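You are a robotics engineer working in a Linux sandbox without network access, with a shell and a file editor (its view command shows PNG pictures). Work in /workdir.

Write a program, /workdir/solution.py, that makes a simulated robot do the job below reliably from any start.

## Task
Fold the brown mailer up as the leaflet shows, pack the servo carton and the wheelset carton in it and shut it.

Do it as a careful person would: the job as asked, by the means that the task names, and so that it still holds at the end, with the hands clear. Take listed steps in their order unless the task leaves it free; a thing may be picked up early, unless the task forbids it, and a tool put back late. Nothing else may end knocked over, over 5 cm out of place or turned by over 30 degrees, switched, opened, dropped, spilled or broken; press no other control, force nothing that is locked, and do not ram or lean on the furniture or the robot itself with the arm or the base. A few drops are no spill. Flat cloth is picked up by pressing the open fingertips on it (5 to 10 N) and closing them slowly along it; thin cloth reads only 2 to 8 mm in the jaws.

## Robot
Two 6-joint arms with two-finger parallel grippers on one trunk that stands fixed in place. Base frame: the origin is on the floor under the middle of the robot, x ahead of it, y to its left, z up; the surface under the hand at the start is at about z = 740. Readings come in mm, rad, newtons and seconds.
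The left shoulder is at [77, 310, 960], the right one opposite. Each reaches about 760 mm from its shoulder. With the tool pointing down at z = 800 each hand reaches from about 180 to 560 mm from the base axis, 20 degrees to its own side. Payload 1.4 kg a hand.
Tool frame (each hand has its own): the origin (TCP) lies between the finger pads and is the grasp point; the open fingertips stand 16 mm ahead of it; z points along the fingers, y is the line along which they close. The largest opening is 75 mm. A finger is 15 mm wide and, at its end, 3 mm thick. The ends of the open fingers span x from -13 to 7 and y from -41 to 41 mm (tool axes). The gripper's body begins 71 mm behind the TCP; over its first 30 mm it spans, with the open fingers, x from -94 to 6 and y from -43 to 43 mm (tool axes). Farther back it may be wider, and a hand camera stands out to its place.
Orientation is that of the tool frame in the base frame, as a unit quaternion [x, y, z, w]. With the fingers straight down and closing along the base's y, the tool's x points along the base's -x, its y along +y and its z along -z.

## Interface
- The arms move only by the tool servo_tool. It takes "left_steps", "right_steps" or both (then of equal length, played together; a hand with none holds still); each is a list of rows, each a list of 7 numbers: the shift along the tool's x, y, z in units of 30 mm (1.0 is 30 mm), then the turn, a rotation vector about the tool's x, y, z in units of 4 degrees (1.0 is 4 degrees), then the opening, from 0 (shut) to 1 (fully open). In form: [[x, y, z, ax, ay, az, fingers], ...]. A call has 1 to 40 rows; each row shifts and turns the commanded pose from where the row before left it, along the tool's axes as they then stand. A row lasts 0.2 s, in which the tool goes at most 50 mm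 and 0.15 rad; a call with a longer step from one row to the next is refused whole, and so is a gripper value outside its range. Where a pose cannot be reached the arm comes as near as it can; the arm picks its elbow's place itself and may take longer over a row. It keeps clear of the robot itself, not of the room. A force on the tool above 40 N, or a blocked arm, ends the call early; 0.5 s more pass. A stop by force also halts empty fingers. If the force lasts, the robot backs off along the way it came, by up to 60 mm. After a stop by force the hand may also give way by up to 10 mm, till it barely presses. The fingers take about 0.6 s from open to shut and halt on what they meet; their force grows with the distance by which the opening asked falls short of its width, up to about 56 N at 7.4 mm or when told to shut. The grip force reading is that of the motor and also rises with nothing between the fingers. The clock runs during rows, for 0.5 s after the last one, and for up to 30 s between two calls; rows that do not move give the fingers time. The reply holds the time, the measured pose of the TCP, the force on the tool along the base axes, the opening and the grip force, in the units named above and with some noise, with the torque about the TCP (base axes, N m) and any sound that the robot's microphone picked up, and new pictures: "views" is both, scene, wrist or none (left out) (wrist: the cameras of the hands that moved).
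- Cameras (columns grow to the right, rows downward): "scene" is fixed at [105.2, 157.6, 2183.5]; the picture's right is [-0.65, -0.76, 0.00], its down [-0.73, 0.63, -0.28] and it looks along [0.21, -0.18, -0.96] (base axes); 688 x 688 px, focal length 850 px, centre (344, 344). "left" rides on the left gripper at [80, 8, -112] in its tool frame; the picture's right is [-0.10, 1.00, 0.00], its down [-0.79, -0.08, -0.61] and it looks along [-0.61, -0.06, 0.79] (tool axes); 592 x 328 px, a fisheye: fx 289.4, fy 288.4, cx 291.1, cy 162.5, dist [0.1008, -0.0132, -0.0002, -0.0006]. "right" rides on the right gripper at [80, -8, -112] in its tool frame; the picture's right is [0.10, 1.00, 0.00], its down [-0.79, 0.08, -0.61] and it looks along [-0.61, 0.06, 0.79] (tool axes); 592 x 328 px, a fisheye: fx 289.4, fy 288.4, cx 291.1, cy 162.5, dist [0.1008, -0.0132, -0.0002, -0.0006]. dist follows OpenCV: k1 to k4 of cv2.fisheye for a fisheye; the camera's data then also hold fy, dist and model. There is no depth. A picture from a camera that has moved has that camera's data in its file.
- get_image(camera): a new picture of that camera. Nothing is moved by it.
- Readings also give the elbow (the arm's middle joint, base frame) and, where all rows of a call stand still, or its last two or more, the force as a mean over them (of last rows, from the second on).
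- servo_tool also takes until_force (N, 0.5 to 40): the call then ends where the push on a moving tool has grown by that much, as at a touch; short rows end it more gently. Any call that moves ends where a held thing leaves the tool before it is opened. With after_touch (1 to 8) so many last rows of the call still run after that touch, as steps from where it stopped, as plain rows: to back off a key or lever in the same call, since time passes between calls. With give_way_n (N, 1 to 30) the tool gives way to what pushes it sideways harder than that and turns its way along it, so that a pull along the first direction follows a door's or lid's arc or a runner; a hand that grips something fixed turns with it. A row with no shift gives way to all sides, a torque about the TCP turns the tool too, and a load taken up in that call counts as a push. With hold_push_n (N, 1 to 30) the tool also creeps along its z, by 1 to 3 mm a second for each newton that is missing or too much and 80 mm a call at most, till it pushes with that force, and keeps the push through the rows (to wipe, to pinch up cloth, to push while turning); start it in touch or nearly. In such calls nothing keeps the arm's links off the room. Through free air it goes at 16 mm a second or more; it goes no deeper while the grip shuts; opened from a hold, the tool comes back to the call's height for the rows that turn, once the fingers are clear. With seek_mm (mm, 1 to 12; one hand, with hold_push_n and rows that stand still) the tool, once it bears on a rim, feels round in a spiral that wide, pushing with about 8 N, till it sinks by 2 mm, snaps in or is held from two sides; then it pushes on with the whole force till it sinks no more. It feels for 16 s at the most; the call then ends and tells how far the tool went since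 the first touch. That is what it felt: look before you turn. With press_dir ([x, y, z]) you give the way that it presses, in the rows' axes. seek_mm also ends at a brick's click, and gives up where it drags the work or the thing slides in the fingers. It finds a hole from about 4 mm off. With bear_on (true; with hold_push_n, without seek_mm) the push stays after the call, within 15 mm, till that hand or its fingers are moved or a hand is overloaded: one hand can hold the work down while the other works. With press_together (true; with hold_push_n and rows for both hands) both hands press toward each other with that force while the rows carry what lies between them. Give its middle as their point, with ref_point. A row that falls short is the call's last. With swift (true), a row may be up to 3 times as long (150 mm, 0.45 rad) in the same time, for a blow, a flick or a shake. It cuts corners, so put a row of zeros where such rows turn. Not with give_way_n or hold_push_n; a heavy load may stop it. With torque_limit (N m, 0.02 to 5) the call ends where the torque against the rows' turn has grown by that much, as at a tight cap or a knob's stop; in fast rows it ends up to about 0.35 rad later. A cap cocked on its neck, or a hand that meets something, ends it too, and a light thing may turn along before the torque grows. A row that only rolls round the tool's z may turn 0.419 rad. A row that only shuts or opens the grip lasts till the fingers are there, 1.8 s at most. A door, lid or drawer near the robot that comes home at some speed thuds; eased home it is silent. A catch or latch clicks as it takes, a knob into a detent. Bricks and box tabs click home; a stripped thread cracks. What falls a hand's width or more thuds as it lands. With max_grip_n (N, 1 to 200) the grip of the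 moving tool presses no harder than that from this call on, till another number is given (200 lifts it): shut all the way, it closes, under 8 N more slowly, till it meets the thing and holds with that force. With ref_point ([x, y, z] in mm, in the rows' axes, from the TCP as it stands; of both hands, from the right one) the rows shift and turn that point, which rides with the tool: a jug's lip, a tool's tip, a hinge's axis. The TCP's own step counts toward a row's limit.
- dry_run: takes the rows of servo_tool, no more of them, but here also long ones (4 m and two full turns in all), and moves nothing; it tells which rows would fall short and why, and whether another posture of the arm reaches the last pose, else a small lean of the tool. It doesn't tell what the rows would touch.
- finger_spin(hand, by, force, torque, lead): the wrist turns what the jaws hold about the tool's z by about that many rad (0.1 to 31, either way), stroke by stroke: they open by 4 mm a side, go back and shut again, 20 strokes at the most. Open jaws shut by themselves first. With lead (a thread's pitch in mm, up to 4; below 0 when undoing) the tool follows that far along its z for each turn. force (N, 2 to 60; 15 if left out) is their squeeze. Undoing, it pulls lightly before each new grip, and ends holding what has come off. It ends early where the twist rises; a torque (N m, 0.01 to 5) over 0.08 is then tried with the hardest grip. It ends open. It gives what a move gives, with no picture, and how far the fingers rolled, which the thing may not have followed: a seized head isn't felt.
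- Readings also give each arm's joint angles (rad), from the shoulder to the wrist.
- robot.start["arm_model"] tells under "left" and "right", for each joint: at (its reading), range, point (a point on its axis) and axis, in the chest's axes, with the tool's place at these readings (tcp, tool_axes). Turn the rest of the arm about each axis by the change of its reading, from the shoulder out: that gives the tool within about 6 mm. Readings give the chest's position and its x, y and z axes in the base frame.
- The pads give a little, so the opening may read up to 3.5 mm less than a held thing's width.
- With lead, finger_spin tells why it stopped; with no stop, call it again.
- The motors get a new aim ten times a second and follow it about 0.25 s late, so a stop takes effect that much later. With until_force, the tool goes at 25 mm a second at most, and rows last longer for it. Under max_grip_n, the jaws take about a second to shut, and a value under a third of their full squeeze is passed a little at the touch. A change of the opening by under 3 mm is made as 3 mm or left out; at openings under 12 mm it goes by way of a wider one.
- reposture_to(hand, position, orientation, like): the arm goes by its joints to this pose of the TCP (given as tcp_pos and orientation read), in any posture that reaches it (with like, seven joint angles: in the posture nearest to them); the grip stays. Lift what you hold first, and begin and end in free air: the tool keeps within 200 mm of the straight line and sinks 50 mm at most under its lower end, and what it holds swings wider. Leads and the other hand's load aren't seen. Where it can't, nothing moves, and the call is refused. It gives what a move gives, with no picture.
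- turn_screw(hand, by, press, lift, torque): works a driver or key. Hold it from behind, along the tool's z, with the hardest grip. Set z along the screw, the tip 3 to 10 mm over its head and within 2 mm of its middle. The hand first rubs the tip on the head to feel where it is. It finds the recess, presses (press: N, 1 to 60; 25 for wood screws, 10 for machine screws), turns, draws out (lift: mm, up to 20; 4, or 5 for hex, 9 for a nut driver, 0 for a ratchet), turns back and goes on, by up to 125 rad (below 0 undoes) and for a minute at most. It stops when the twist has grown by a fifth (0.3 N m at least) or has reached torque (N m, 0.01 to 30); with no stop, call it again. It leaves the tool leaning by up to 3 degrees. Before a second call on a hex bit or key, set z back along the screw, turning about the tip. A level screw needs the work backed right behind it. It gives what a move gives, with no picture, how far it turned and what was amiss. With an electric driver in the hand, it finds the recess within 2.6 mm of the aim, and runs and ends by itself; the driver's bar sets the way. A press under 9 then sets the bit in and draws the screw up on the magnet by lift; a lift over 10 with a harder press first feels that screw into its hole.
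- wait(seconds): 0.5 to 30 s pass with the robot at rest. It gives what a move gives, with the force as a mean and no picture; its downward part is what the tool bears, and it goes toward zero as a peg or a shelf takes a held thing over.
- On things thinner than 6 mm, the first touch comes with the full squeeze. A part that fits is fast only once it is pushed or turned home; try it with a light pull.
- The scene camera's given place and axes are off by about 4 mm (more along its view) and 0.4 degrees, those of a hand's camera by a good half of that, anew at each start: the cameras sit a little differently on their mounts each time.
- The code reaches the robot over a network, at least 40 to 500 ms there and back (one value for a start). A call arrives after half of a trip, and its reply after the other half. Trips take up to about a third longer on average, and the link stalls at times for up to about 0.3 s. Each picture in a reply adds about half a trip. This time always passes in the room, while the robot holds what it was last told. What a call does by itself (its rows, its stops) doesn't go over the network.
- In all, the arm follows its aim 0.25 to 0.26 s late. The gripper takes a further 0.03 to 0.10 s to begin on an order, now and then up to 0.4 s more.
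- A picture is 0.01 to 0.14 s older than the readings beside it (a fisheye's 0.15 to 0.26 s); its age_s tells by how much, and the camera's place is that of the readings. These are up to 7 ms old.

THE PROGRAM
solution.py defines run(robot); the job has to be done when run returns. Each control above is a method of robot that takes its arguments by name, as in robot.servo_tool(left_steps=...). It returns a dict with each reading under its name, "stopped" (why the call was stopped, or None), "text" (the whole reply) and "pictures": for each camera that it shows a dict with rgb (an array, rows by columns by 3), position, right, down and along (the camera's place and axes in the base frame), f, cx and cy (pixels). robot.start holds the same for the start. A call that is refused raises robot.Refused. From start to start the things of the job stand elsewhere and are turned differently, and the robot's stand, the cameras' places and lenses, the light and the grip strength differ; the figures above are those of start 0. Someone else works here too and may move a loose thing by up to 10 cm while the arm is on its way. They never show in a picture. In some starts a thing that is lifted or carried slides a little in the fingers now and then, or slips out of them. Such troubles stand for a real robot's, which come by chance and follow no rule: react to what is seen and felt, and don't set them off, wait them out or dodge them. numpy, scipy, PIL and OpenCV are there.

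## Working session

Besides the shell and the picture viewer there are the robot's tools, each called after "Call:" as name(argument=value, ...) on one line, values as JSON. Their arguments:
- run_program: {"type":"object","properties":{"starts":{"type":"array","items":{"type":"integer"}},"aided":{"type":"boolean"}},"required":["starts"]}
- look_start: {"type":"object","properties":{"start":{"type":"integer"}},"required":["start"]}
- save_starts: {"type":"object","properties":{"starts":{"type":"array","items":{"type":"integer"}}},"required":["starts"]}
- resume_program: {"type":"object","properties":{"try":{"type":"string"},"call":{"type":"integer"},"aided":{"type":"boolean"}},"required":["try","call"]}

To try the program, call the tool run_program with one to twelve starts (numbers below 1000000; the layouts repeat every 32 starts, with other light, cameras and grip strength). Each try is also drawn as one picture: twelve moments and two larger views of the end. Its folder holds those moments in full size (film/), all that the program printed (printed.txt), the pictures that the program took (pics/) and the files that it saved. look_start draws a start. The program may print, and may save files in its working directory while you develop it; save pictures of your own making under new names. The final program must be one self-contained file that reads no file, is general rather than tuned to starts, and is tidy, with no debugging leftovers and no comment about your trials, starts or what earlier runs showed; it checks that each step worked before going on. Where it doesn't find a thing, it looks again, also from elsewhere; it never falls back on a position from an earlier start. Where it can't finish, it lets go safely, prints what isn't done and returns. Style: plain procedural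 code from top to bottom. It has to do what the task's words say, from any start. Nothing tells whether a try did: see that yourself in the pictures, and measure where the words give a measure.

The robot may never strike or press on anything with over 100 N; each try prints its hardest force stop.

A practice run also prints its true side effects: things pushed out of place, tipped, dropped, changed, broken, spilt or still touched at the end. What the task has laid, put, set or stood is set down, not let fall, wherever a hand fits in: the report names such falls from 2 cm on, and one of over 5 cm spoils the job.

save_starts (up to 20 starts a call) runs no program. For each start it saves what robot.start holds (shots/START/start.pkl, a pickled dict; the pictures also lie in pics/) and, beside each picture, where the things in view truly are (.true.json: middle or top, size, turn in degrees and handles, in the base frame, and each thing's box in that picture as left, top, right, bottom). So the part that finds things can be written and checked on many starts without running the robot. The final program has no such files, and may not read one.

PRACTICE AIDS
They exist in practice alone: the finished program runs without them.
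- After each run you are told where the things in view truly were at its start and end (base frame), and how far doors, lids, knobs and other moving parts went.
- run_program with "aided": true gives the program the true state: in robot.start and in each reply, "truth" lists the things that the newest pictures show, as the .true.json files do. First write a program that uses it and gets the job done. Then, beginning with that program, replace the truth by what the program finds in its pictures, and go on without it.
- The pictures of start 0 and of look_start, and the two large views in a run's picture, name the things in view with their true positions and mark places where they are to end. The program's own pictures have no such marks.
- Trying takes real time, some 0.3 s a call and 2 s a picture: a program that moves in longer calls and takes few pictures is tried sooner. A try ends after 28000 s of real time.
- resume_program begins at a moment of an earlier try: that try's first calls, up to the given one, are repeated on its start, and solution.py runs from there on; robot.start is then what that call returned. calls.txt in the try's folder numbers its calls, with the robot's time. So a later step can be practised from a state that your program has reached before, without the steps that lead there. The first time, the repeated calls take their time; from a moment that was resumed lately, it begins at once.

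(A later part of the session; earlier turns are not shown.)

```bash
cd /workdir && sed -n 1,480p steps.py
```

```text
from sight import *

CARD = 3.0


class Stop(Exception):
    """The job cannot go on."""


def note(tag, hand=None, finger=0):
    rb = STATE['robot']
    miss = STATE.pop('miss', 0)
    more = (hand[0], where(hand, finger), 'f', __import__('dev').force(hand)) if hand else ()
    say(rb.n, round(STATE['reply']['t']), tag, *more, *(('MISS', miss) if miss > .5 else ()))


# ---------------------------------------------------------------- the mailer's frame

def at(hand, ahead, out, up):
    """A place in the mailer's frame; out runs to the hand's own side."""
    origin, axes = frame(STATE['pose'])
    return origin + axes @ vec(ahead, SIDE[hand] * out, up)


def way(hand, place, angles, grip=0.0, finger=0, push=(0, 0, 0)):
    """A waypoint for the outer (1) or inner (-1) fingertip, or for their middle (0).

    The tool is leant to its camera's side, tilted outward, and twisted so that the camera swings outward."""
    (tilt, lean, twist), s = angles, SIDE[hand]
    R = rz(STATE['pose'][2] - s * twist) @ rx(-s * tilt) @ ry(-lean) @ DOWN
    return at(hand, *place) - R[:, 1] * s * finger * 37.5 * grip, R, grip, at(hand, *push) - at(hand, 0, 0, 0)


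def where(hand, finger=0):
    """A fingertip's place as (ahead, out, up)."""
    origin, axes = frame(STATE['pose'])
    p, R = true_pose(hand, joints(hand))
    p = p + R[:, 1] * SIDE[hand] * finger * STATE['reply'][hand + '_width'] / 2
    return axes.T @ (p - origin) * vec(1, SIDE[hand], 1)


def on_arc(hand, crease, degrees, radius, angles, across=0, along=0, grip=0.0, finger=0, off=4):
    """A waypoint behind a panel that stands at an angle, pushing across it and along it toward its crease."""
    point, flat, up = np.array(crease, float)
    c, s = np.cos(np.radians(degrees)), np.sin(np.radians(degrees))
    radial, normal = c * flat + s * up, c * up - s * flat
    return way(hand, point + radius * radial - off * normal, angles, grip, finger, across * normal - along * radial)


def polar(hand, crease, finger=0):
    """A fingertip's angle about a crease and its distance from it."""
    point, flat, up = np.array(crease, float)
    d = where(hand, finger) - point
    return np.degrees(np.arctan2(d @ up, d @ flat)), np.hypot(d @ up, d @ flat)


def expect(folds, spread=0):
    """Notes the angles that creases should have now, and how far they may be off."""
    STATE['folds'].update(folds)
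    STATE['loose'] = {name: s for name, s in {**STATE['loose'], **dict.fromkeys(folds, spread)}.items() if s}


def look(*failures, camera='scene'):
    """Finds the mailer again; tells whether it is folded as expected rather than in one of these other ways."""
    view, = snap(camera)
    cases = [(STATE['folds'], STATE['loose'])]
    cases += [({**STATE['folds'], **failure}, {**STATE['loose'], **dict.fromkeys(failure, 12)}) for failure in failures]
    fits = [fit_mailer(view, STATE['pose'], *case) for case in cases]
    if min(fit['wrong'] for fit in fits) > 120:
        for k, (folds, loose) in enumerate(cases):
            rough = search_mailer(view, folds, STATE['pose'][2] + np.arange(-48, 49, 4))
            starts = [rough] + [STATE['pose'] + change for change in ((10, 0, 0), (-10, 0, 0), (0, 10, 4), (0, -10, -4))]
            fits[k] = min([fit_mailer(view, start, folds, loose) for start in starts] + [fits[k]], key=lambda fit: fit['cost'] + fit['wrong'])
    best = int(np.argmin([fit['cost'] + fit['wrong'] + 120 * (k > 0) for k, fit in enumerate(fits)]))
    STATE.update(pose=fits[best]['pose'], folds=fits[best]['folds'], loose=cases[best][1], wrong=fits[best]['wrong'])
    say(STATE['robot'].n, 'look', STATE['pose'], 'err', STATE['pose'] - STATE['robot'].pose(), 'wrong', STATE['wrong'], [round(f['cost'] + f['wrong'] - fits[0]['cost'] - fits[0]['wrong']) for f in fits[1:]], ' '.join('%s=%.0f' % (''.join(w[0] for w in n.split()), STATE['folds'][n]) for n in STATE['loose']), '|', STATE['robot'].angles())
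    return best == 0


def park(*hands):
    play({hand: swing(hand, vec(280, 430 * SIDE[hand], 930), DOWN, 1) for hand in hands})
    for hand in hands:
        regain(hand)


def aside(hand):
    move(hand, way(hand, (-70, 200, 130), (30, 15, 20)), speed=250)
    regain(hand)


def release(*hands):
    """Ends the hands' pushes where their fingertips have got to, and lifts them."""
    for hand in hands:
        ARM[hand].update(goal=joints(hand), trim=np.zeros(6))
    play({hand: trace(hand, [goal(hand), (goal(hand)[0] + [0, 0, 40], goal(hand)[1])]) for hand in hands})


# ---------------------------------------------------------------- getting ready

def survey():
    """Finds the flat blank; pictures of it from several postures give the arms' true geometry."""
    for attempt in range(4):
        view, = snap('scene')
        STATE.update(edge=find_table_edge(view), views=[])
        pose = STATE['pose'] = fit_mailer(view, search_mailer(view, {}, range(0, 360, 4)), {}, {})['pose']
        add_view('scene', view['picture'], pose)
        for hand, s in SIDE.items():
            for yaw, head, tilt, distance in ((-40, 0, 0, 260), (-130, -40, 25, 230), (-20, -130, 35, 220), (60, -40, 30, 230), (-70, 30, 35, 240)):
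                R = rz(head * s) @ ry(-tilt) @ rz((yaw - head) * s) @ DOWN
                p = vec(min(pose[0] + 20, 430), pose[1] + 20 * s, TABLE + distance - 130 + 15 * attempt) + R @ vec(-30, 0, 0)
                reply = play({hand: swing(hand, p, R)}, rest=2, views='wrist')
                add_view(hand, reply['pictures'][hand], pose)
            park(hand)
        look()
        cameras = [view['name'] for view in STATE['views']]
        if np.abs(STATE['pose'] - pose).max() < 3 and 'scene' in cameras and all(cameras.count(hand) >= 3 for hand in SIDE):
            STATE['pose'] = calibrate(pose)
            say('cal', STATE['pose'], STATE['edge'], [round(float(v['misfit']), 1) for v in STATE['views']])
            return
    raise Stop('the flat mailer was not found')


def drag(target):
    """Slides the flat blank toward a pose under a fingertip of each hand."""
    start, down = STATE['pose'], vec(0, 0, -5)
    angle = wrap(target[2] - start[2])
    angle = np.clip(1.4 * angle + np.clip(3 * angle, -9, 9), -60, 60)
    axes = {hand: rz(-50 * s) @ ry(-30) @ DOWN for hand, s in SIDE.items()}
    spots = {hand: [vec(*(start + (target - start) * k)[:2], TABLE + 4) + rz(angle * (k - .5)) @ vec(-10, 85 * s, 0)
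                    for k in np.linspace(0, 1, 6)] for hand, s in SIDE.items()}
    if min(tip(hand)[2] for hand in SIDE) > TABLE + 100:
        play({hand: swing(hand, spots[hand][0] + [0, 0, 60], axes[hand], 0) for hand in SIDE}, rest=0)
        if look() and np.abs(STATE['pose'] - start).max() > 8:
            return
    play({hand: trace(hand, [(spots[hand][0] + [0, 0, 18], axes[hand])]) for hand in SIDE}, rest=0)
    play({hand: trace(hand, [(spots[hand][0], axes[hand])], 40) for hand in SIDE}, rest=0)
    play({hand: trace(hand, [(spots[hand][0], axes[hand], 0, down)]) for hand in SIDE}, rest=0)
    shift = {hand: tip(hand) - spots[hand][0] for hand in SIDE}
    rows = int(max(np.linalg.norm(spots[hand][1] - spots[hand][0]) for hand in SIDE) / 14) + 1
    paths = {hand: [] for hand in SIDE}
    for hand in SIDE:
        for a, b in zip(spots[hand], spots[hand][1:]):
            pull = 3 * (b - a) / (np.linalg.norm(b - a) + .5)
            paths[hand] += [(solve_joints(hand, a + (b - a) * k / rows, axes[hand], ARM[hand]['goal'])[0], 0, down + pull)
                            for k in range(1, rows + 1)]
    play(paths)
    for _ in range(2):
        short = {hand: (spots[hand][-1] + shift[hand] - tip(hand)) * [1, 1, 0] for hand in SIDE}
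        if max(np.linalg.norm(v) for v in short.values()) < 4:
            break
        play({hand: trace(hand, [(goal(hand)[0] + np.clip(short[hand], -20, 20), axes[hand], 0, ARM[hand]['push'])], 60)
              for hand in SIDE})
    release(*SIDE)
    STATE['pose'] = vec(*target[:2], start[2] + angle * .6)
    look()


def lay_out(hand):
    """Brings the blank before the robot, with its front wall toward this hand."""
    target = vec(388, 40 * SIDE[hand], -74 * SIDE[hand])
    for _ in range(8):
        drag(target)
        if abs(wrap(STATE['pose'][2] - target[2])) < 6 and np.linalg.norm((STATE['pose'] - target)[:2]) < 18:
            play({hand: trace(hand, [(goal(hand)[0] + [0, 60 * s, 50], goal(hand)[1])]) for hand, s in SIDE.items()})
            return
    raise Stop('the flat mailer could not be slid into reach')


# ---------------------------------------------------------------- front and back wall

def hold(hand, ahead, out, angles, grip, newtons):
    """Pins the card to the table with the fingertips; spread, they also keep it from turning."""
    move(hand, way(hand, (ahead, out, 22), angles, grip), rest=0)
    move(hand, way(hand, (ahead, out, 4), angles, grip), speed=40, rest=0)
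    move(hand, way(hand, (ahead, out, 4), angles, grip, push=(0, 0, -newtons)), speed=80)
    note('hold', hand)


def slip_under(hand, start, end, angles):
    """Slides the shut fingertips under a raised edge, clear of the table, on which they would jam."""
    move(hand, way(hand, np.add(start, (0, 0, 22)), angles), way(hand, np.add(start, (0, 0, 4)), angles), rest=0)
    move(hand, way(hand, np.add(start, np.subtract(end, start) * .15), angles), speed=40)
    settle(hand, within=2, tries=2)
    note('before', hand)
    move(hand, way(hand, end, angles), speed=60)
    note('under', hand)


def peel(hand, crease, radius, twist, preload, stages):
    """Lifts a flat edge by the friction of one pad, far enough to leave it raised; tells whether the pad held."""
    point, flat, up = np.array(crease, float)
    grip, edge = .4, point + radius * flat
    move(hand, way(hand, edge + 8 * flat + 16 * up, (12, 0, twist), grip, 1), rest=0)
    move(hand, way(hand, edge + 8 * flat - 3 * up, (12, 0, twist), grip, 1, -5 * up), speed=30)
    low = where(hand, 1)[2] * up
    move(hand, way(hand, edge - flat + low - up, (12, 0, twist), grip, 1, -2 * flat - 5 * up),
         way(hand, edge - flat + low - 2 * up, (12, 0, twist), grip, 1, -preload * flat - 5 * up),
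         way(hand, edge - flat + low - 2 * up, (12, 0, twist), grip, 1, -preload * flat - 2.5 * up), speed=40, rest=2)
    note('edge', hand, 1)
    crease, held = (point + low, flat, up), []
    for stage in stages:
        move(hand, *[on_arc(hand, crease, a, radius - 2 - .3 * max(a - 10, 0), (max(min(12 + a, 22) - a, -14), 0, twist),
                            min(a / 8, 1.2), preload, grip, 1, 0) for a in stage], speed=100, rest=0)
        held.append(polar(hand, crease, 1)[1] > radius - 25 - .7 * (stage[-1] - 16))
        note('peel %d polar %.0f %.0f' % (stage[-1], *polar(hand, crease, 1)), hand, 1)
        if not held[-1]:
            break
    a = stage[-1]
    move(hand, *[on_arc(hand, crease, a - d, radius + r, (max(22 - a + d, -14), 0, twist), 0, 0, grip, 1, 0)
                 for d, r in ((3, 0), (10, 8), (16, 28))])
    return all(held)


def raise_front_half(hand):
    """Peels the front edge up while the other hand pins the back wall, which leaves both creases a little bent."""
    other, pin = OTHER[hand], (25, 8, 90)
    for _ in range(4):
        play({other: swing(other, *way(other, (80, -26, 70), pin)[:3]),
              hand: swing(hand, *way(hand, (-128, 26, 70), (12, 0, -90), .4, 1)[:3])}, rest=0)
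        hold(other, 80, -26, pin, 0, 14)
        look()
        if peel(hand, ((54, 26, 0), (-1, 0, 0), (0, 0, 1)), 173, -90, 8, ((2, 5, 10, 16, 22, 28), (33, 38, 43))):
            expect({'back wall': 8}, 4)
            return
        release(other)
        look()
    raise Stop('the front wall could not be lifted off the table')


def fold_front_wall(hand):
    """Gets a fingertip under the front wall and bends it far enough over to stay upright."""
    other, pin, low = OTHER[hand], (35, 10, 90), (53, 3, -98)
    crease = (-54, 26, 1.5), (-1, 0, 0), (0, 0, 1)
    for _ in range(3):
        if STATE['folds'].get('front wall', 0) < 25:
            raise_front_half(hand)
        slip_under(hand, (-145, 26, 8), (-108, 26, 8), low)
        release(other)
        move(other, way(other, (10, -26, 50), pin))
        hold(other, 0, -26, pin, 0, 14)
        move(hand, *[on_arc(hand, crease, a, max(45, 58 - a / 5), (min(53, 75 - a / 3.2), 3, -98), 4 + 2 * (a > 140), 1)
                     for a in (25, 40, 55, 70, 85, 100, 115, 130, 146)], speed=70)
        note('push polar %.0f %.0f' % polar(hand, crease), hand)
        STATE['robot'].wait(seconds=8)
        move(hand, *[on_arc(hand, crease, a, 48, (35, 0, -90)) for a in (120, 100, 70)], way(hand, (-150, 26, 90), (35, 0, -90)))
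        expect({'front wall': 81}, 4)
        if look({'front wall': 10}, {'front wall': 45}):
            return
        release(other)
    raise Stop('the front wall does not stay up')


def fold_back_wall(hand):
    """Pins the far side flap with the other hand and bends the back wall over by its lid."""
    other, pin, low = OTHER[hand], (0, 39, 9), (52, 15, 74)
    crease = (54, 0, 1.5), (1, 0, 0), (0, 0, 1)
    for attempt in range(3):
        move(other, way(other, (-110, 120, 100), (15, 20, -45), .75), way(other, (-22, 197, 70), pin, .65), rest=0)
        hold(other, -22, 197, pin, .65, 14)
        if not attempt:
            release(hand)
            move(hand, way(hand, (150, 0, 90), (35, 10, 85)), speed=200, rest=0)
        move(hand, way(hand, (305, 0, 70), low), speed=200, rest=0)
        look()
        slip_under(hand, (308, 0, 11), (250, 0, 11), low)
        move(hand, *[on_arc(hand, crease, a, np.interp(a, (60, 130), (192, 150)),
                            low + np.clip((a - 70) / 70, 0, 1) * vec(-14, -5, 14), 1.3 + (a > 140))
                     for a in (10, 25, 40, 55, 70, 85, 100, 115, 130, 140, 148)])
        note('push polar %.0f %.0f' % polar(hand, crease), hand)
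        STATE['robot'].wait(seconds=8)
        move(hand, *[on_arc(hand, crease, a, 152, (45, 10, 80)) for a in (130, 110, 90, 70)])
        release(other)
        move(other, way(other, (-90, 150, 110), (10, 15, -45), .5), speed=200, rest=0)
        park(hand)
        expect({'back wall': 78}, 8)
        expect({'lid': 4})
        if look({'back wall': 8}, {'back wall': 40}):
            return
    raise Stop('the back wall does not stay up')


# ---------------------------------------------------------------- holding the box

def on_front_wall(hand, out, twist, lean, up=46, grip=0.0, push=0, wall=None):
    """A waypoint that takes the front wall by its faces."""
    slant = 90 - (wall or STATE['folds']['front wall'])
    return way(hand, (-53.5 - up * np.tan(np.radians(slant)), out, up), (-slant * np.sign(twist), lean, twist), grip, 0, (0, 0, -push))


def pinch(hand, *hold):
    """Takes the standing front wall."""
    STATE['hold'] = hold
    for _ in range(4):
        move(hand, on_front_wall(hand, *hold, 95, .6), speed=200, rest=0)
        move(hand, on_front_wall(hand, *hold, 46, .6), rest=0)
        settle(hand)
        width = move(hand, on_front_wall(hand, *hold), rest=5, max_grip_n=30)[hand + '_width']
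        note('pinched %.1f' % width, hand)
        if 1 < width < 5:
            return
        let_go(hand)
    raise Stop('the front wall could not be gripped')


def unpinch(hand):
    """Ends a hand's push, opens it where it has got to and lifts it over the walls."""
    if ARM[hand]['push'].any():
        move(hand, goal(hand))
    ARM[hand].update(goal=joints(hand), trim=np.zeros(6))
    p, R = goal(hand)
    move(hand, (p, R), (p, R, .5), rest=2)
    move(hand, (vec(p[0], p[1], max(p[2], TABLE + 100)), R), rest=0)


def carry(hand, target):
    """Slides the mailer to a pose by its front wall."""
    start, path = STATE['pose'], []
    for k in np.linspace(0, 1, 5)[1:]:
        STATE['pose'] = start + k * (target - start)
        path.append(on_front_wall(hand, *STATE['hold']))
    move(hand, *path, speed=90)
    settle(hand)


def bear_down(hand):
    """Sets the gripped front wall upright and pins the mailer by it."""
    move(hand, on_front_wall(hand, *STATE['hold'], push=8, wall=90))
    expect({'front wall': 90})
    look()


def take_hold(hand, slide=True):
    """Grips the front wall near the hand's own end, slides the mailer back into place and pins it."""
    move(hand, way(hand, (-60, 170, 120), (20, 20, 30), .6), speed=200, rest=0)
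    pinch(hand, 50, 90, 34)
    if slide and np.abs((STATE['pose'] - WORK) / [6, 8, 3]).max() > 1:
        carry(hand, WORK)
    bear_down(hand)


def on_back_ear(hand, wall, out, grip=0.0, back=0, push=0):
    """A waypoint that takes the back ear by its faces, for an angle of the back wall."""
    c, s = np.cos(np.radians(wall)), np.sin(np.radians(wall))
    up, inward = 38 + .8 * back, 25 + .3 * back
    return way(hand, (54 + up * c - inward * s, out, 1.5 + up * s + inward * c), (0, wall - 42, 0), grip, 0, (0, 0, -push))


def hold_back_ear(hand):
    """Pins the mailer by a back ear."""
    for _ in range(4):
        wall = STATE['folds']['back wall']
        move(hand, on_back_ear(hand, wall, 87, .5, 60), speed=160, rest=0)
        move(hand, on_back_ear(hand, wall, 87, .5), rest=0)
        settle(hand)
        width = move(hand, on_back_ear(hand, wall, 86), rest=5, max_grip_n=30)[hand + '_width']
        note('ear pinched %.1f' % width, hand)
        if 1 < width < 5:
            move(hand, on_back_ear(hand, 86, 85), on_back_ear(hand, 86, 85, push=7), speed=50)
            expect({'back wall': 83}, 3)
            look()
            return
        let_go(hand)
    raise Stop('the back ear could not be gripped')


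def right_back_wall(hand):
    """Pushes the gripped ear down till the back wall stands upright."""
    move(hand, on_back_ear(hand, 94, 85, push=14), speed=50, rest=3)
    note('righted', hand)
    expect({'back wall': 90}, 2)


def let_go(hand):
    unpinch(hand)
    aside(hand)
    if not STATE['latched']:
        expect({'front wall': 82})
    look()


def turn_square(hand):
    """Turns the mailer till its front wall faces the robot, and leaves the other hand holding it."""
    other, s = OTHER[hand], SIDE[hand]
    expect({'front wall': 82})
    pinch(hand, 0, -90, 0)
    carry(hand, vec(410, 50 * s, -22 * s))
    unpinch(hand)
    park(hand)
    look()
    for _ in range(3):
        play({other: swing(other, *on_front_wall(other, 24, 90, 34, 120, .6)[:3])}, rest=0)
        pinch(other, 24, 90, 34)
        carry(other, WORK)
        bear_down(other)
        if np.abs((STATE['pose'] - WORK) / [15, 15, 5]).max() < 1:
            return
        let_go(other)
    raise Stop('the mailer could not be turned square')


WORK = vec(417, 0, 0)


# ---------------------------------------------------------------- ears and side walls

def swing_flap(hand, crease, radius, attitudes, entry, off, exit, newtons, seconds):
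    """Comes in behind a standing flap from the side and pushes it round its crease; tells whether it got round.

    Stage by stage, the fingertip makes up for what it has trailed and for what the holding hand has given way."""
    def stage(degrees, force=0, off=6):
        angles = [np.interp(degrees, list(attitudes), column) for column in np.transpose(list(attitudes.values()))]
        return on_arc(hand, crease, degrees, radius, angles, force, off=off)

    def give(p):
        now, axes_now = true_pose(other, joints(other))
        return now + axes_now @ axes.T @ (p - start) - p

    other, top = OTHER[hand], max(attitudes)
    p, R = stage(0, off=off)[:2]
    move(hand, (p + at(hand, 0, entry, 0) - at(hand, 0, 0, 0), R, 0), speed=160, rest=0)
    move(hand, stage(0, off=off), rest=0)
    settle(hand, within=3, tries=2)
    start, axes = true_pose(other, joints(other))
    flat, up = (at(hand, *direction) - at(hand, 0, 0, 0) for direction in crease[1:])
    hinge, lead, most = np.cross(flat, up), np.zeros(3), vec(6, 16, 8)
    for degrees in np.linspace(0, top, 9)[1:]:
        p, R, grip, push = stage(degrees, min(newtons, degrees / 6))
        flap = turn(hinge * np.radians(degrees)) @ np.transpose([flat, up, hinge])
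        move(hand, (p + give(p) + flap @ lead, R, grip, push), speed=70)
        lead = np.clip(lead + .7 * (p + give(p) - tip(hand)) @ flap, -most, most)
        note('%d polar %.0f %.0f short %s lead %s give %s' % (degrees, *polar(hand, crease), (p + give(p) - tip(hand)) @ flap, lead, give(p) @ flap))
    move(hand, (p + give(p) + flap @ lead, R, grip, push), rest=5 * seconds)
    note('flap polar %.0f %.0f' % polar(hand, crease), hand)
    swept = np.linalg.norm(p + give(p) - tip(hand)) < 14
    move(hand, stage(top - 25), stage(80, off=10), (at(hand, *exit), stage(60)[1]))
    return swept


def behind_wing(hand, degrees, out=117):
    """A waypoint with the shut fingertips behind the lid's wing, for an angle of the back wall."""
    return on_arc(hand, ((54, out, 1.5), (1, 0, 0), (0, 0, 1)), degrees, 123, (58, 12 + max(80 - degrees, 0) / 4, -3))


def push_back_wall(hand):
    """Pushes the lid from behind, at its wing, till the back wall stands upright."""
    start = min(STATE['folds']['back wall'] - 14, 55)
    move(hand, behind_wing(hand, start, 165), behind_wing(hand, start), speed=160, rest=0)
    move(hand, *[behind_wing(hand, degrees) for degrees in (65, 80, 99)], speed=80)
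    note('nudged', hand)


def leave_back_wall(hand):
    move(hand, behind_wing(hand, 78), speed=30, rest=0)
    move(hand, behind_wing(hand, 74, 170))
    expect({'back wall': 81}, 6)


def fold_ears(hand):
    """Swings both ears of the hand's side in."""
    front, back = hand + ' front ear', hand + ' back ear'
    swing_flap(hand, ((-54, 85, 24), (0, 1, 0), (1, 0, 0)), 36, {0: (48, 11, -16), 90: (55, 5, -15), 150: (57, 2, -8)}, 60, 18, (-32, 170, 40), 2, 6)
    expect({front: 85})
    for _ in range(3):
        if STATE['folds']['back wall'] < 72:
            push_back_wall(hand)
            leave_back_wall(hand)
        slope = np.tan(np.radians(90 - STATE['folds']['back wall']))
        swing_flap(hand, ((54 + 22 * slope, 85, 22), (0, 1, 0), (-1, 0, 0)), 35, {0: (50, 8, 0), 40: (54, -3, -10), 90: (58, -8, -22), 155: (58, -8, -42)}, 45, 14 + 35 * slope, (35, 170, 40), 2, 6)
        if not STATE['latched']:
            push_back_wall(hand)
            leave_back_wall(hand)
        aside(hand)
        expect({back: 85})
        if look({back: 0}):
            return
    raise Stop(f'the {back} does not stay in')


def ease_lid(hand):
    """Pushes the lid a little back, out of the side flap's way."""
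```

```bash
cd /workdir && sed -n 480,910p steps.py
```

```text
    """Pushes the lid a little back, out of the side flap's way."""
    angles = (20, 48, 0)
    move(hand, way(hand, (10, 60, 145), angles), speed=200, rest=0)
    move(hand, way(hand, (76, 60, 145), angles, push=(2, 0, 0)), speed=70, rest=3)
    note('eased', hand)
    move(hand, way(hand, (10, 90, 145), angles), rest=0)
    expect({'lid': -2}, 5)


def straddle(hand, ahead, outer, inner, lean, inward, down):
    """A waypoint with the outer and the inner fingertip at two places (out, up) on either side of the side wall."""
    d = vec(*outer) - inner
    return way(hand, (ahead, *outer), (np.degrees(np.arctan2(-d[1], d[0])), lean, 0), np.linalg.norm(d) / 75, 1, (0, -inward, -down))


def on_side_wall(hand, lean, grip=0.0, push=0):
    """A waypoint astride the side wall, low down."""
    return way(hand, (27, 85, 12), (0, lean, 0), grip, 0, (0, 0, -push))


def squeeze(hand, newtons):
    width = move(hand, on_side_wall(hand, 39), speed=40, rest=7, max_grip_n=newtons)[hand + '_width']
    note('squeezed %d: %.1f gf %.1f' % (newtons, width, STATE['reply'][hand + '_grip_force']), hand)
    return width


def raise_side(hand):
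    """Stands the outer wall up and spreads the fingers, one behind it and one behind the inner wall."""
    crease, low = ((0, 88, 1.5), (0, 1, 0), (0, 0, 1)), (53, 10, 0)
    if STATE['folds'].get(hand + ' outer wall', 0) > 25:
        move(hand, way(hand, (0, 230, 120), low), way(hand, (0, 200, 30), low), speed=160, rest=0)
        move(hand, *[on_arc(hand, crease, a, 55, low, 2) for a in (25, 45, 60, 75)], speed=70)
        return
    for _ in range(4):
        move(hand, way(hand, (0, 235, 60), (12, 0, 0), .4, 1), speed=200, rest=0)
        look()
        if peel(hand, ((0, 88, 0), (0, 1, 0), (0, 0, 1)), 136, 0, 7, ((2, 5, 10, 16), (22, 28))):
            break
    look()
    slip_under(hand, (0, 248, 7), (0, 202, 8), low)
    move(hand, *[on_arc(hand, crease, a, min(105, 145 - a / 2), low, 1.5) for a in (15, 30, 45, 60, 75, 88)], speed=90)
    note('up polar %.0f %.0f' % polar(hand, crease), hand)
    move(hand, straddle(hand, 0, (125, 56), (90, 103), 10, 1.5, 0), speed=30, max_grip_n=200)


def roll_side(hand):
    """Rolls the inner wall over the ears and squeezes it up to them; tells whether the fingers then hold the whole wall."""
    for stage in ((0, (104, 55), (66, 104), 15, 2, 0), (0, (93, 48), (50, 92), 24, 3, 1), (5, (91, 48), (42, 66), 33, 3, 3),
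                  (15, (91, 34), (50, 36), 35, 2, 3), (27, (93, 18), (62, 18), 39, 0, 1)):
        move(hand, straddle(hand, *stage), speed=50, max_grip_n=200)
        note('roll %s' % where(hand, -1), hand, 1)
    return 7 < close_side(hand) < 16


def close_side(hand):
    """Squeezes the side wall; its inner edge catches on the base and comes free each time the grip is eased."""
    for _ in range(6):
        width = squeeze(hand, 35)
        if width < 11.5:
            break
        move(hand, on_side_wall(hand, 39, (width + 7) / 75), speed=40, rest=3)
    return width


def clicks():
    return str(STATE['heard']).count('click')


def palm_on_side(hand):
    """Slides the fingers down the side wall till the palm lies on its top, and grips it lightly."""
    move(hand, on_side_wall(hand, 41, .2), on_side_wall(hand, 45, .2), speed=40, rest=2)
    note('slid', hand)
    move(hand, on_side_wall(hand, 45), rest=6, max_grip_n=8)


def press_home(hand):
    """Bears on the wall's top with the palm; tells whether its tabs have clicked."""
    ARM[hand]['bearing'] = vec(3, 0, -75)
    for newtons in (8, 14, 20, 26):
        move(hand, on_side_wall(hand, 49, 0, newtons), speed=40, rest=3, max_grip_n=8)
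        note('palm %d w %.1f gf %.1f lean %.1f F %.0f' % (newtons, STATE['reply'][hand + '_width'], STATE['reply'][hand + '_grip_force'], np.degrees(np.arccos(-true_pose(hand, joints(hand))[1][2, 2])), STATE['reply'][hand + '_contact_force'][2]), hand)
        if clicks() >= 2 and newtons >= 20:
            break
    move(hand, on_side_wall(hand, 46, 0, 4), rest=0)
    ARM[hand]['bearing'] = TIP
    close_side(hand)
    return clicks() >= 2


def lock_side(hand):
    """Presses the tabs home. The ears let the wall's top down only if front and back wall both stand upright,
    so for the first side the other hand rights the back wall, which the grip on its ear then keeps so."""
    other = OTHER[hand]
    for _ in range(3):
        if STATE['latched']:
            palm_on_side(hand)
        else:
            let_go(other)
            hold_back_ear(other)
            move(hand, on_side_wall(hand, 40, .19), speed=40, rest=2)
            right_back_wall(other)
            palm_on_side(hand)
            move(hand, on_side_wall(hand, 45), rest=6, max_grip_n=25)
            let_go(other)
            take_hold(other, slide=False)
        if press_home(hand):
            return


def fold_side(hand):
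    """Folds the side wall of the hand's side and locks its tabs in the base."""
    other, walls = OTHER[hand], [hand + ' outer wall', hand + ' wall top', hand + ' inner wall']
    for _ in range(5):
        STATE['heard'] = []
        take_hold(other)
        if STATE['folds'].get(walls[0], 0) < 25:
            fold_ears(hand)
        if STATE['latched']:
            ease_lid(hand)
        raise_side(hand)
        rolled = roll_side(hand)
        expect(dict.fromkeys(walls + [hand + ' front ear', hand + ' back ear'], 90))
        if rolled:
            lock_side(hand)
        unpinch(hand)
        aside(hand)
        unpinch(other)
        aside(other)
        if look(*(dict(zip(walls, angles)) for angles in ((0, 10, 5), (50, 25, 5), (55, 50, 60)))) and clicks():
            STATE['latched'] = True
            expect({'back wall': 89, 'front wall': 90})
            return
    raise Stop(f'the {hand} side wall does not lock')


# ---------------------------------------------------------------- cartons

def locate(name):
    """Looks for a carton from above and, failing that, from both hands in several places."""
    for spot in (None, (280, 430), (300, 250), (420, 300), (200, 330)):
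        if spot:
            play({hand: swing(hand, vec(spot[0], spot[1] * s, 1020), DOWN, 1) for hand, s in SIDE.items()}, rest=2)
        found = find_carton(name, snap('scene')) or find_carton(name, snap(*SIDE))
        if found:
            return found
    raise Stop(f'the {name} is nowhere to be seen')


def over_carton(hand, pose, leans, height):
    """A waypoint across a carton's width: the one that suits the arm best and keeps its camera off the robot."""
    def strain(R):
        q, miss = solve_joints(hand, p, R)
        nearest = p[0] + min(R[0] @ corner for corner in ((106, 0, -130), (-96, 0, -110)))
        return miss + abs(q[5]) + abs(q[3]) + max(195 - nearest, 0) / 5

    p = vec(pose[0], pose[1], TABLE + height)
    return p, min((rz(pose[2] + half) @ ry(-lean) @ DOWN for half in (0, 180) for lean in leans), key=strain)


def take(name, leans, found=None):
    """Grips a carton where a close look shows it; gives the hand and the carton's size as it lies, or None."""
    for attempt in range(5):
        pose, size = found or locate(name)
        hand = 'left' if pose[1] > 0 else 'right'
        p, R = over_carton(hand, pose, leans, size[2] - 12)
        play({hand: swing(hand, p + [0, 0, 50] - 25 * R[:, 2] + 25 * R[:, 0] * [1, 1, 0], R, 1)}, rest=2)
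        found = find_carton(name, snap(hand)) or attempt % 2 and (pose, size)
        note('hover %s %s' % (pose, found and found[0]))
        if found and np.linalg.norm((found[0] - pose)[:2]) < 25 and abs(wrap(found[0][2] - pose[2], 180)) < 20:
            p, R = vec(*found[0][:2], p[2]), rz(wrap(found[0][2] - pose[2], 180)) @ R
            move(hand, (p + [0, 0, 30], R), (p, R), speed=100, rest=0)
            settle(hand, within=2, tries=1)
            width = move(hand, (p, R, 0), rest=6, max_grip_n=10)[hand + '_width']
            note('took %.1f %.1f' % (width, STATE['reply'][hand + '_grip_force']))
            if abs(width - size[1] + 1) < 5:
                return hand, size
            move(hand, (p, R, 1), (p + [0, 0, 90], R), rest=0)
            break
        if not found or found[0][1] * SIDE[hand] <= 0:
            park(hand)
    park(hand)
    return None


def put_down(hand, size, p, R):
    """Lowers the carton to its place and lets go; tells whether it was still in the hand."""
    move(hand, (p + [0, 0, 12], R), speed=100, rest=0)
    width = move(hand, (p - [0, 0, 2], R), speed=30)[hand + '_width']
    note('put %.1f' % width, hand)
    move(hand, (p - [0, 0, 2], R, (size[1] + 9) / 75), rest=2)
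    move(hand, (p + [0, 0, 95], R), speed=100, rest=0)
    return width > size[1] - 6


def set_aside(name):
    """Takes a carton out of the way of the blank's flaps; gives how it then lies."""
    for _ in range(6):
        taken = take(name, (20, 0))
        if taken:
            hand, size = taken
            (p, R), spot = goal(hand), vec(400, 400 * SIDE[hand], 0)
            there = vec(*spot[:2], p[2])
            axes = rz(-np.degrees(np.arctan2(-R[0, 1], R[1, 1]))) @ R
            move(hand, (p + [0, 0, 25], R), speed=60, rest=0)
            move(hand, (there + [0, 0, 25], axes), rest=0)
            done = put_down(hand, size, there, axes)
            park(hand)
            if done:
                return spot, size
    raise Stop(f'the {name} does not stay in the fingers')


def is_packed(name):
    origin, axes = frame(STATE['pose'])
    middles = [(patch.mean(0) - origin[:2]) @ axes[:2, :2] for patch in carton_patches(snap('scene')[0], name)]
    say('packed', middles)
    return any(abs(ahead) < 45 and abs(out) < 70 for ahead, out in middles)


def pack(name, found):
    """Lays a carton into its half of the box."""
    for _ in range(4):
        taken = take(name, (32,), found)
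        if taken:
            hand, size = taken
            p, R = goal(hand)
            move(hand, (p + [0, 0, 25], R), speed=60)
            look()
            there, axes = way(hand, (3, 27, CARD + size[2] - 12), (0, 32, 0))[:2]
            move(hand, (at(hand, 0, 230, 35), axes), (at(hand, 0, 150, 95), axes), (there + [0, 0, 85], axes), rest=0)
            settle(hand, within=2, tries=1)
            put_down(hand, size, there, axes)
            aside(hand)
            park(hand)
            look()
            if is_packed(name):
                return
        found = set_aside(name)
    raise Stop(f'the {name} is not in the box')


# ---------------------------------------------------------------- lid

def fold_wing(hand):
    """Bends the lid's wing far enough over to stay square."""
    wing = hand + ' lid wing'
    for _ in range(4):
        if STATE['folds']['lid'] > 5:
            ease_lid(hand)
            aside(hand)
        swept = swing_flap(hand, ((54, 77, 105), (0, 1, 0), (-1, 0, 0)), 37, {0: (55, 8, 0), 60: (57, -2, -14), 160: (60, -2, -38)}, 45, 22, (20, 180, 125), 2.5, 6)
        aside(hand)
        expect({wing: 90})
        if look({wing: 10}, {wing: 40}) and swept:
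            return
    raise Stop(f'the {wing} does not stay in')


def fold_tuck(hand):
    """Bends the tuck flap over, while the other hand clamps the lid across its flat wing."""
    other, clamp = OTHER[hand], (3, 68, 90)
    crease = (58, -5, 171), (0, 0, 1), (-1, 0, 0)
    angles = {0: (55, 5, 0), 18: (54, 5, 3), 53: (50, 8, 20), 88: (27, 27, 58), 124: (-3, 35, 90), 145: (-17, 35, 90)}
    for _ in range(4):
        move(other, way(other, (50, 175, 166), clamp, .95), speed=200, rest=0)
        move(other, way(other, (50, 57, 118), clamp, .95), speed=80, rest=0)
        settle(other, within=2, tries=2)
        width = move(other, way(other, (55, 57, 118), clamp), rest=6, max_grip_n=45)[other + '_width']
        note('clamped %.1f' % width, other)
        swept = False
        if 1 < width < 5:
            move(other, way(other, (55, 57, 118), clamp, push=(0, 0, -6)))
            swept = swing_flap(hand, crease, 42, angles, 150, 28, (20, 170, 220), 4, 6)
            move(other, way(other, (55, 57, 118), clamp))
        move(other, (*goal(other), .8), rest=2)
        move(other, way(other, (50, 175, 166), clamp, .8), rest=0)
        aside(other)
        aside(hand)
        expect({'tuck flap': 84})
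        if look({'tuck flap': 10}) and swept:
            return
    raise Stop('the tuck flap does not stay bent')


def on_lid(lid, radius, tuck=None, off=3):
    """A place (ahead, up) on the lid's outer face, or on the tuck flap's."""
    def along(degrees):
        return vec(-np.sin(np.radians(degrees)), np.cos(np.radians(degrees)))

    if tuck is None:
        return vec(54, 66.5) + radius * along(lid) + off * along(lid - 90)
    return vec(54, 66.5) + 104.5 * along(lid) + radius * along(lid + tuck) + off * along(lid + tuck - 90)


def fork(hand, rear, front, down=0):
    """A waypoint with the fingertips at two places (ahead, up), one behind the other."""
    d = rear - front
    return way(hand, (rear[0], -5, rear[1]), (np.degrees(np.arctan2(-d[1], d[0])), 25, 90), np.linalg.norm(d) / 75, 1, (0, 0, -down))


def pin_side(hand):
    """Pins the box by the top of a side wall, clear of the lid and its wing."""
    angles = (42, 8, 0)
    move(hand, way(hand, (0, 130, 110), angles), way(hand, (0, 82.5, 80), angles), rest=0)
    settle(hand)
    move(hand, way(hand, (0, 82.5, 69), angles), speed=30, rest=0)
    move(hand, way(hand, (0, 82.5, 69), angles, push=(0, -1, -15)), speed=60)
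    note('pinned', hand)


def tip_lid(hand):
    """Bends the lid forward from behind, so that it stays leaning over the box."""
    angles = (-5, 25, 90)
    move(hand, way(hand, (70, 110, 205), angles), way(hand, (84, -20, 200), angles), way(hand, (80, -20, 155), angles), speed=160, rest=0)
    for lid in (15, 35, 55):
        ahead, up = on_lid(lid, 90, off=5)
        move(hand, way(hand, (ahead, -20, up), angles, push=(-1.5, 0, 0)), speed=70)
        note('lid %d %s pin %s' % (lid, STATE['robot'].pose(), where(OTHER[hand])), hand)
    move(hand, way(hand, (45, -20, 160), angles), way(hand, (40, -10, 195), angles), speed=70, rest=0)
    move(hand, way(hand, (20, 170, 195), angles), speed=200)
    expect({'lid': 25}, 8)
    look()


def tuck_in(hand):
    """With one fingertip on the lid and one on the tuck flap, steers the flap in behind the front wall and presses the lid home."""
    move(hand, fork(hand, vec(30, 190), vec(-38, 195)), speed=160, rest=0, max_grip_n=200)
    move(hand, fork(hand, vec(27, 135), vec(-41, 143)), speed=70)
    note('astride', hand, 1)
    for lid, radius, tuck in ((38, 76, 90), (48, 72, 116), (58, 69, 116), (67, 66, 113)):
        move(hand, fork(hand, on_lid(lid, radius, off=2), on_lid(lid, 28, tuck, 2), 2), speed=40)
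        note('fork %d %d w %.0f %s' % (lid, tuck, STATE['reply'][hand + '_width'], STATE['robot'].pose()), hand, 1)
    for lid, front in ((72, (-62, 85)), (82, (-66, 80)), (90, (-66, 80))):
        move(hand, fork(hand, on_lid(lid, 68), vec(*front), 3), speed=40)
        note('down %d' % lid, hand, 1)
    move(hand, fork(hand, on_lid(90, 68), vec(-46, 69.5), 8), speed=40, rest=20)
    note('pressed', hand)
    move(hand, fork(hand, on_lid(90, 68), vec(-46, 69.5)), fork(hand, vec(-14, 130), vec(-46, 130)), speed=30)
    note('shut', hand)


def is_shut(hand):
    """Checks from above and from the side that the lid is down with its flaps inside."""
    STATE['loose'] = {}
    expect({'lid': 90, 'tuck flap': 90, 'left lid wing': 90, 'right lid wing': 90})
    from_above = look({'lid': 60}, {'lid': 20}, {'tuck flap': 70})
    play({hand: swing(hand, *way(hand, (0, 160, 170), (0, 8, 90), 1)[:3])}, rest=3)
    from_side = look({'lid': 75}, {'lid': 50}, {'lid': 20}, camera=hand)
    park(hand)
    return from_above and from_side


def shut_lid(hand):
    other = OTHER[hand]
    look()
    play({other: swing(other, *way(other, (-20, 200, 130), (42, 8, 0))[:3]),
          hand: swing(hand, *way(hand, (20, 200, 195), (-5, 25, 90))[:3])}, rest=0)
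    pin_side(other)
    look()
    tip_lid(hand)
    tuck_in(hand)
    release(other)
    aside(other)
    park(*SIDE)
    if not is_shut(hand):
        raise Stop('the lid does not stay shut')


# ---------------------------------------------------------------- the job

def fold_walls():
    """Makes an open box of the flat blank."""
    look()
    first = 'left' if STATE['pose'][2] < 0 else 'right'
    second = OTHER[first]
    lay_out(first)
    fold_front_wall(first)
    fold_back_wall(second)
    turn_square(first)
    play({first: swing(first, *way(first, (-70, 200, 110), (48, 11, -16))[:3])}, rest=0)
    fold_ears(first)
    let_go(second)
    STATE['robot'].watch = True  # dev
    fold_side(second)
    fold_side(first)
    park(*SIDE)


def fold_lid_flaps():
    expect({'left lid wing': 3, 'right lid wing': 3, 'lid': 0}, 6)
    look()
    for hand in SIDE:
        play({hand: swing(hand, *way(hand, (-70, 200, 130), (30, 15, 20))[:3]) for hand in SIDE}, rest=0)
        take_hold(OTHER[hand])
        fold_wing(hand)
        let_go(OTHER[hand])
        if hand == 'left':
            fold_tuck(hand)
    park(*SIDE)


def withdraw():
    """Lets go of whatever the hands hold and takes them clear."""
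    for hand in SIDE:
        if tip(hand)[2] < TABLE + 170:
            unpinch(hand)
            aside(hand)
    park(*SIDE)


def run(robot):
    set_up(robot)
    undone = ['the mailer is not folded up', *(f'the {name} is not packed' for name in CARTONS), 'the lid is not shut']
    try:
        park(*SIDE)
        survey()
        lying = {name: set_aside(name) for name in CARTONS}
        fold_walls()
        undone.pop(0)
        for name in CARTONS:
            pack(name, lying[name])
            undone.pop(0)
        fold_lid_flaps()
        shut_lid('right')
        print('Done: the mailer is folded, packed and shut.')
    except (Stop, robot.Refused) as reason:
        say('STOP', reason)
        print(f'Stopped, because {reason}. Not done: {"; ".join(undone)}.')
        withdraw()
```

```bash
cd /workdir && cat sight.py; cat nn.sh; cat dev.py
```

```text
from core import *
from scipy.optimize import least_squares

# ---------------------------------------------------------------- finding things

CARTONS = {'servo carton': vec(72, 44, 20), 'wheelset carton': vec(80, 38, 19)}


def snap(*names):
    """New pictures, each with its camera's true pose and its colours less the table's."""
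    return [as_view(name, STATE['robot'].get_image(camera=name)['pictures'][name]) for name in names]


def as_view(name, picture):
    camera = scene_camera(picture) if name == 'scene' else true_camera(name, joints(name))
    tones = np.dstack(colours(picture))
    X, Y = np.mgrid[340:700:8, -460:460:8]
    uv = project(picture, camera, np.dstack([X, Y, X * 0 + TABLE]).reshape(-1, 3)).astype(int)
    uv = uv[((uv >= 0) & (uv < tones.shape[1::-1])).all(1)]
    samples = np.vstack([tones[uv[:, 1], uv[:, 0]], tones[0, :1]])
    samples = samples[samples[:, 2] >= np.median(samples[:, 2]) - .7]
    table = np.median(samples[samples[:, 0] <= np.percentile(samples[:, 0], 50)], 0)
    return dict(picture=picture, camera=camera, tones=tones - table.astype('f4'))


def top_view(view, step):
    """A view's tones on the table's plane; rows run along x from 100, columns along y from -700."""
    X, Y = np.mgrid[100:860:step, -700:700:step]
    uv = project(view['picture'], view['camera'], np.dstack([X, Y, X * 0 + TABLE])).astype('f4')
    return cv2.remap(view['tones'], uv[..., 0], uv[..., 1], cv2.INTER_LINEAR, borderValue=(9, 9, 9)).transpose(2, 0, 1)


def on_table(view, points):
    """Where the camera's rays through these points meet the table."""
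    eye = view['camera'][0]
    return eye[:2] + (points - eye)[..., :2] * (eye[2] - TABLE) / np.maximum(eye[2] - points[..., 2:], 10)


def find_table_edge(view):
    """The x of the table's near edge."""
    red, blue, light = top_view(view, 2)[:, :150, 150:550]
    table = (np.abs(red) < .07) & (np.abs(blue) < .1) & (np.abs(light + .3) < .55)
    return 100 + 2 * (np.argmax((table[6:] & table[4:-2] & ~table[1:-5] & ~table[:-6]).sum(1)) + 3.0)


def carton_patches(view, name):
    """Outlines, on the table's plane, of the patches that have a carton's colour."""
    red, blue, light = top_view(view, 1.5)
    tint = np.minimum(blue - red, 2.5 * blue) if name == 'servo carton' else np.minimum(-1.25 * blue - 1.5 * red, -blue)
    mask = tint > np.where(light > .08, .1, .2)
    mask = cv2.morphologyEx(mask.astype('u1'), cv2.MORPH_CLOSE, np.ones((7, 7)))
    mask = cv2.morphologyEx(mask, cv2.MORPH_OPEN, np.ones((3, 3)))
    outlines = [np.float32(c[:, 0, ::-1] * 1.5 + [100, -700]) for c in cv2.findContours(mask, cv2.RETR_EXTERNAL, cv2.CHAIN_APPROX_NONE)[0]]
    return [outline for outline in outlines if 300 < cv2.contourArea(outline) < 12000]


def find_carton(name, views):
    """A carton's pose and its size as it lies, from the view that shows it best, or None."""
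    rays = np.transpose(arc(0, 0, 1, 0, 345, 24))
    corners = np.array([(x, y, z) for x in (-.5, .5) for y in (-.5, .5) for z in (0, 1)])
    best = (2.5, None)
    for view in views:
        for outline in carton_patches(view, name):
            box = cv2.boxPoints(cv2.minAreaRect(outline))
            long = max(np.diff(box[:3], axis=0), key=np.linalg.norm)
            for doubt, order in ((0, [0, 1, 2]), (1, [0, 2, 1]), (1.5, [1, 2, 0])):
                size = CARTONS[name][order]

                def misfit(pose):
                    origin, axes = frame(pose)
                    return (on_table(view, origin + corners * size @ axes.T) @ rays).max(0) - (outline @ rays).max(0)

                for spin in (0, 60, 120):
                    fit = least_squares(misfit, [*box.mean(0), np.degrees(np.arctan2(long[1], long[0])) + spin], max_nfev=12)
                    error = doubt + fit.fun.std() + max(abs(fit.fun.mean() - 1) - 2, 0)
                    if error < best[0]:
                        best = error, (fit.x, size); STATE['mean']=fit.fun.mean()
    STATE['carton_fit'] = best[0]
    return best[1]


def card_map(view, centre):
    """For each square millimetre round a place: 1 where the view shows card, -1 where table, 0 where anything else."""
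    X, Y = np.mgrid[-380:380, -380:380] + np.reshape(centre, (2, 1, 1))
    uv = project(view['picture'], view['camera'], np.dstack([X, Y, X * 0 + TABLE])).astype('f4')
    red, blue, light = cv2.remap(view['tones'], uv[..., 0], uv[..., 1], cv2.INTER_LINEAR, borderValue=(9, 9, 9)).transpose(2, 0, 1)
    known = (np.abs(blue + .9 * red) < .085 + .35 * np.clip(red, 0, 1)) & (np.abs(red - .2) < .3) & (light > -1.3)
    known &= X > STATE['edge'] + 3
    return np.float32(np.clip((red - .12) / .08, -1, 1) * known)


def silhouette(view, centre, pose, folds):
    """The mailer's shape on that map."""
    origin, axes = frame(pose)
    mask = np.zeros((760, 760), 'u1')
    for name, (R, t) in fold_up(folds).items():
        spots = on_table(view, SLABS[name] @ (axes @ R).T + origin + axes @ t) - centre + 380
        cv2.fillConvexPoly(mask, cv2.convexHull(np.int32(spots[:, ::-1] * 16)), 1, shift=4)
    return mask


def search_mailer(view, folds, angles):
    """The mailer's rough pose, wherever it lies."""
    centre = vec(430, -30)
    cards = np.pad(cv2.resize(card_map(view, centre), (152, 152), interpolation=cv2.INTER_AREA), 52)
    best = (-np.inf, None)
    for angle in angles:
        shape = cv2.resize(np.float32(silhouette(view, centre, (*centre, angle), folds)), (152, 152), interpolation=cv2.INTER_AREA)
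        pattern = 2 * shape - cv2.dilate(shape, np.ones((7, 7)))
        _, score, _, (column, row) = cv2.minMaxLoc(cv2.matchTemplate(cards, pattern, cv2.TM_CCORR))
        if score > best[0]:
            best = score, vec(*(centre + 5 * vec(row - 52, column - 52)), wrap(angle))
    return best[1]


def fit_mailer(view, pose, folds, loose):
    """The pose and the loose creases' angles that explain a view best, with their cost and the area left unexplained."""
    centre = np.round(pose[:2])
    cards = card_map(view, centre)
    start = np.r_[pose, [folds.get(name, 0) for name in loose]]
    spread = np.r_[8, 8, 4, list(loose.values())]

    def cost(x):
        mask = silhouette(view, centre, x[:3], {**folds, **dict(zip(loose, x[3:]))})
        return 25 * (((x - start) / spread) ** 2).sum() - cv2.mean(cards, mask)[0] * cv2.countNonZero(mask)

    x, least = start, cost(start)
    for step in np.geomspace(1.6, .04, 9):
        for _ in range(6):
            before = x
            for change in [*np.diag(spread * step), None]:
                change = x - before if change is None else change
                for trial in (x + change, x - change):
                    value = cost(trial)
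                    if value < least - 1e-6:
                        x, least = trial, value
                        break
            if x is before:
                break
    folds = {**folds, **dict(zip(loose, x[3:]))}
    mask = silhouette(view, centre, x[:3], folds)
    near = cv2.dilate(mask, np.ones((61, 61)))
    wrong = np.uint8(np.where(mask, cards < -.5, near & (cards > .5)))
    STATE['dbg'] = cards, mask
    return dict(pose=x[:3], folds=folds, cost=least, wrong=cv2.countNonZero(cv2.erode(wrong, np.ones((5, 5)))))
#!/bin/bash
# nn.sh run from to [exclude-pattern]
awk -v f=$2 -v t=$3 '{n=($1=="!!"||$1==">>")?($1=="!!"?$3:$2):$1; if(n+0>0) last=n+0; if(last>=f && last<=t) print}' runs/$1/notes.txt | sed 's/  */ /g; s/\[ /[/g; s/ \]/]/g' | grep -v "${4:-zzzz}" | cut -c1-${5:-170}
import pickle, os, json, time, copy, cv2, numpy as np
np.set_printoptions(precision=1,suppress=True,linewidth=220)
_f=None
def say(*a):
    global _f
    if _f is None: _f=open('notes.txt','w')
    print(*[round(float(x),1) if isinstance(x,(float,np.floating)) else x for x in a],file=_f,flush=True)
def pack(r):
    r=dict(r)
    if r.get('pictures'): r['pictures']={k:{**p,'rgb':cv2.imencode('.png',p['rgb'])[1]} for k,p in r['pictures'].items()}
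    return r
def unpack(r):
    r=dict(r)
    if r.get('pictures'): r['pictures']={k:{**p,'rgb':cv2.imdecode(p['rgb'],1)} for k,p in r['pictures'].items()}
    return r
def load(run):
    L=[]
    with open(f'/workdir/runs/{run}/log.pkl','rb') as f:
        while True:
            try: L.append(pickle.load(f))
            except EOFError: return L
class Rec:
    """Logs every reply; on a resumed try, serves the first replies from the earlier try's log."""
    def __init__(s,robot,run=None,call=0):
        s.r=robot; s.Refused=getattr(robot,'Refused',Exception); s.n=0; s.truth={}; s.watch=False; s.seen={}
        s.cache=load(run)[:call+1] if run and (robot is None or robot.start['t']>0) else []
        s.f=open('log.pkl','wb')
        s.start=unpack(s.cache[0][2]) if s.cache else robot.start
        s.note('start',{},s.start)
    def note(s,name,kw,r):
        pickle.dump((name,kw,pack(r)),s.f); s.f.flush()
        s.last=r
        if r.get('pictures'): s.fresh=set()
        for x in r.get('truth') or []:
            s.truth[x['name'].replace('brown mailer ','')]=x
            if r.get('pictures'): s.fresh.add(x['name'].replace('brown mailer ',''))
    def __getattr__(s,name):
        def call(**kw):
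            s.n+=1
            if s.watch and name=='servo_tool' and any(not any(v[-1][:6]) for k,v in kw.items() if 'steps' in k): kw['views']=s.watch if isinstance(s.watch,str) else 'scene'
            if s.n<len(s.cache):
                if s.cache[s.n][0]!=name: say('!! cache mismatch',s.n,name)
                elif any(np.shape(kw[k])!=np.shape(s.cache[s.n][1].get(k)) or np.abs(np.array(kw[k])-s.cache[s.n][1][k]).max()>.02 for k in kw if 'steps' in k): say('!! cache differs',s.n)
                r=unpack(s.cache[s.n][2])
            else: r=getattr(s.r,name)(**kw)
            s.note(name,kw,r)
            if s.watch and r.get('pictures'):
                f=s.folds(); ch={n:f[n] for n in f if abs(f[n]-s.seen.get(n,f[n]))>1.0}
                s.seen={**f,**s.seen,**ch}
                if ch: say(s.n,'~',' '.join(f"{''.join(w[0] for w in n.split()).upper()}={v:.0f}" for n,v in ch.items()))
            if r.get('stopped'): say('!! stopped',s.n,r['stopped'][:110])
            known=[l for l in r.get('text','').split('\n') if l and not l.startswith(('t:','left_','right_','chest','left joints','right joints','truth','stops so far','taken')) and 'stopped in row' not in l]
            if known and known!=['taken']: say('   >>',s.n,known)
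            return r
        return call
    def angles(s):
        ab=lambda n:''.join(w[0] for w in n.split()).upper() if ' ' in n else n
        return ' '.join(f"{ab(n)}={x['now']:.1f}" for n,x in sorted(s.truth.items()) if 'now' in x and n in s.fresh and abs(x['now'])>1.5)
    def pose(s):
        m=s.truth['brown mailer']; return np.array([*m['centre'][:2],(m['yaw']+270)%360-180])
    def folds(s):
        return {n:x['now'] for n,x in s.truth.items() if 'now' in x}
def force(hand):
    """Tip force (mailer frame) from the joints' deflection, less friction; the wrist counts most."""
    import core
    arm=core.ARM[hand]; q=np.array(core.STATE['reply'][hand+'_joint angles'])[core.JOINTS]
    p,R,axes,points=core.nominal_pose(hand,q,True); J=np.cross(axes,p+R@core.TIP-points)/1000
    tau=(arm['aim']-q-arm['sense']*core.FRICTION)*core.STIFFNESS; w=1/(core.FRICTION*core.STIFFNESS)
    F=np.linalg.lstsq(J*w[:,None],tau*w,rcond=None)[0]
    return core.frame(core.STATE['pose'])[1].T@F*np.array([1,core.SIDE[hand],1])
```

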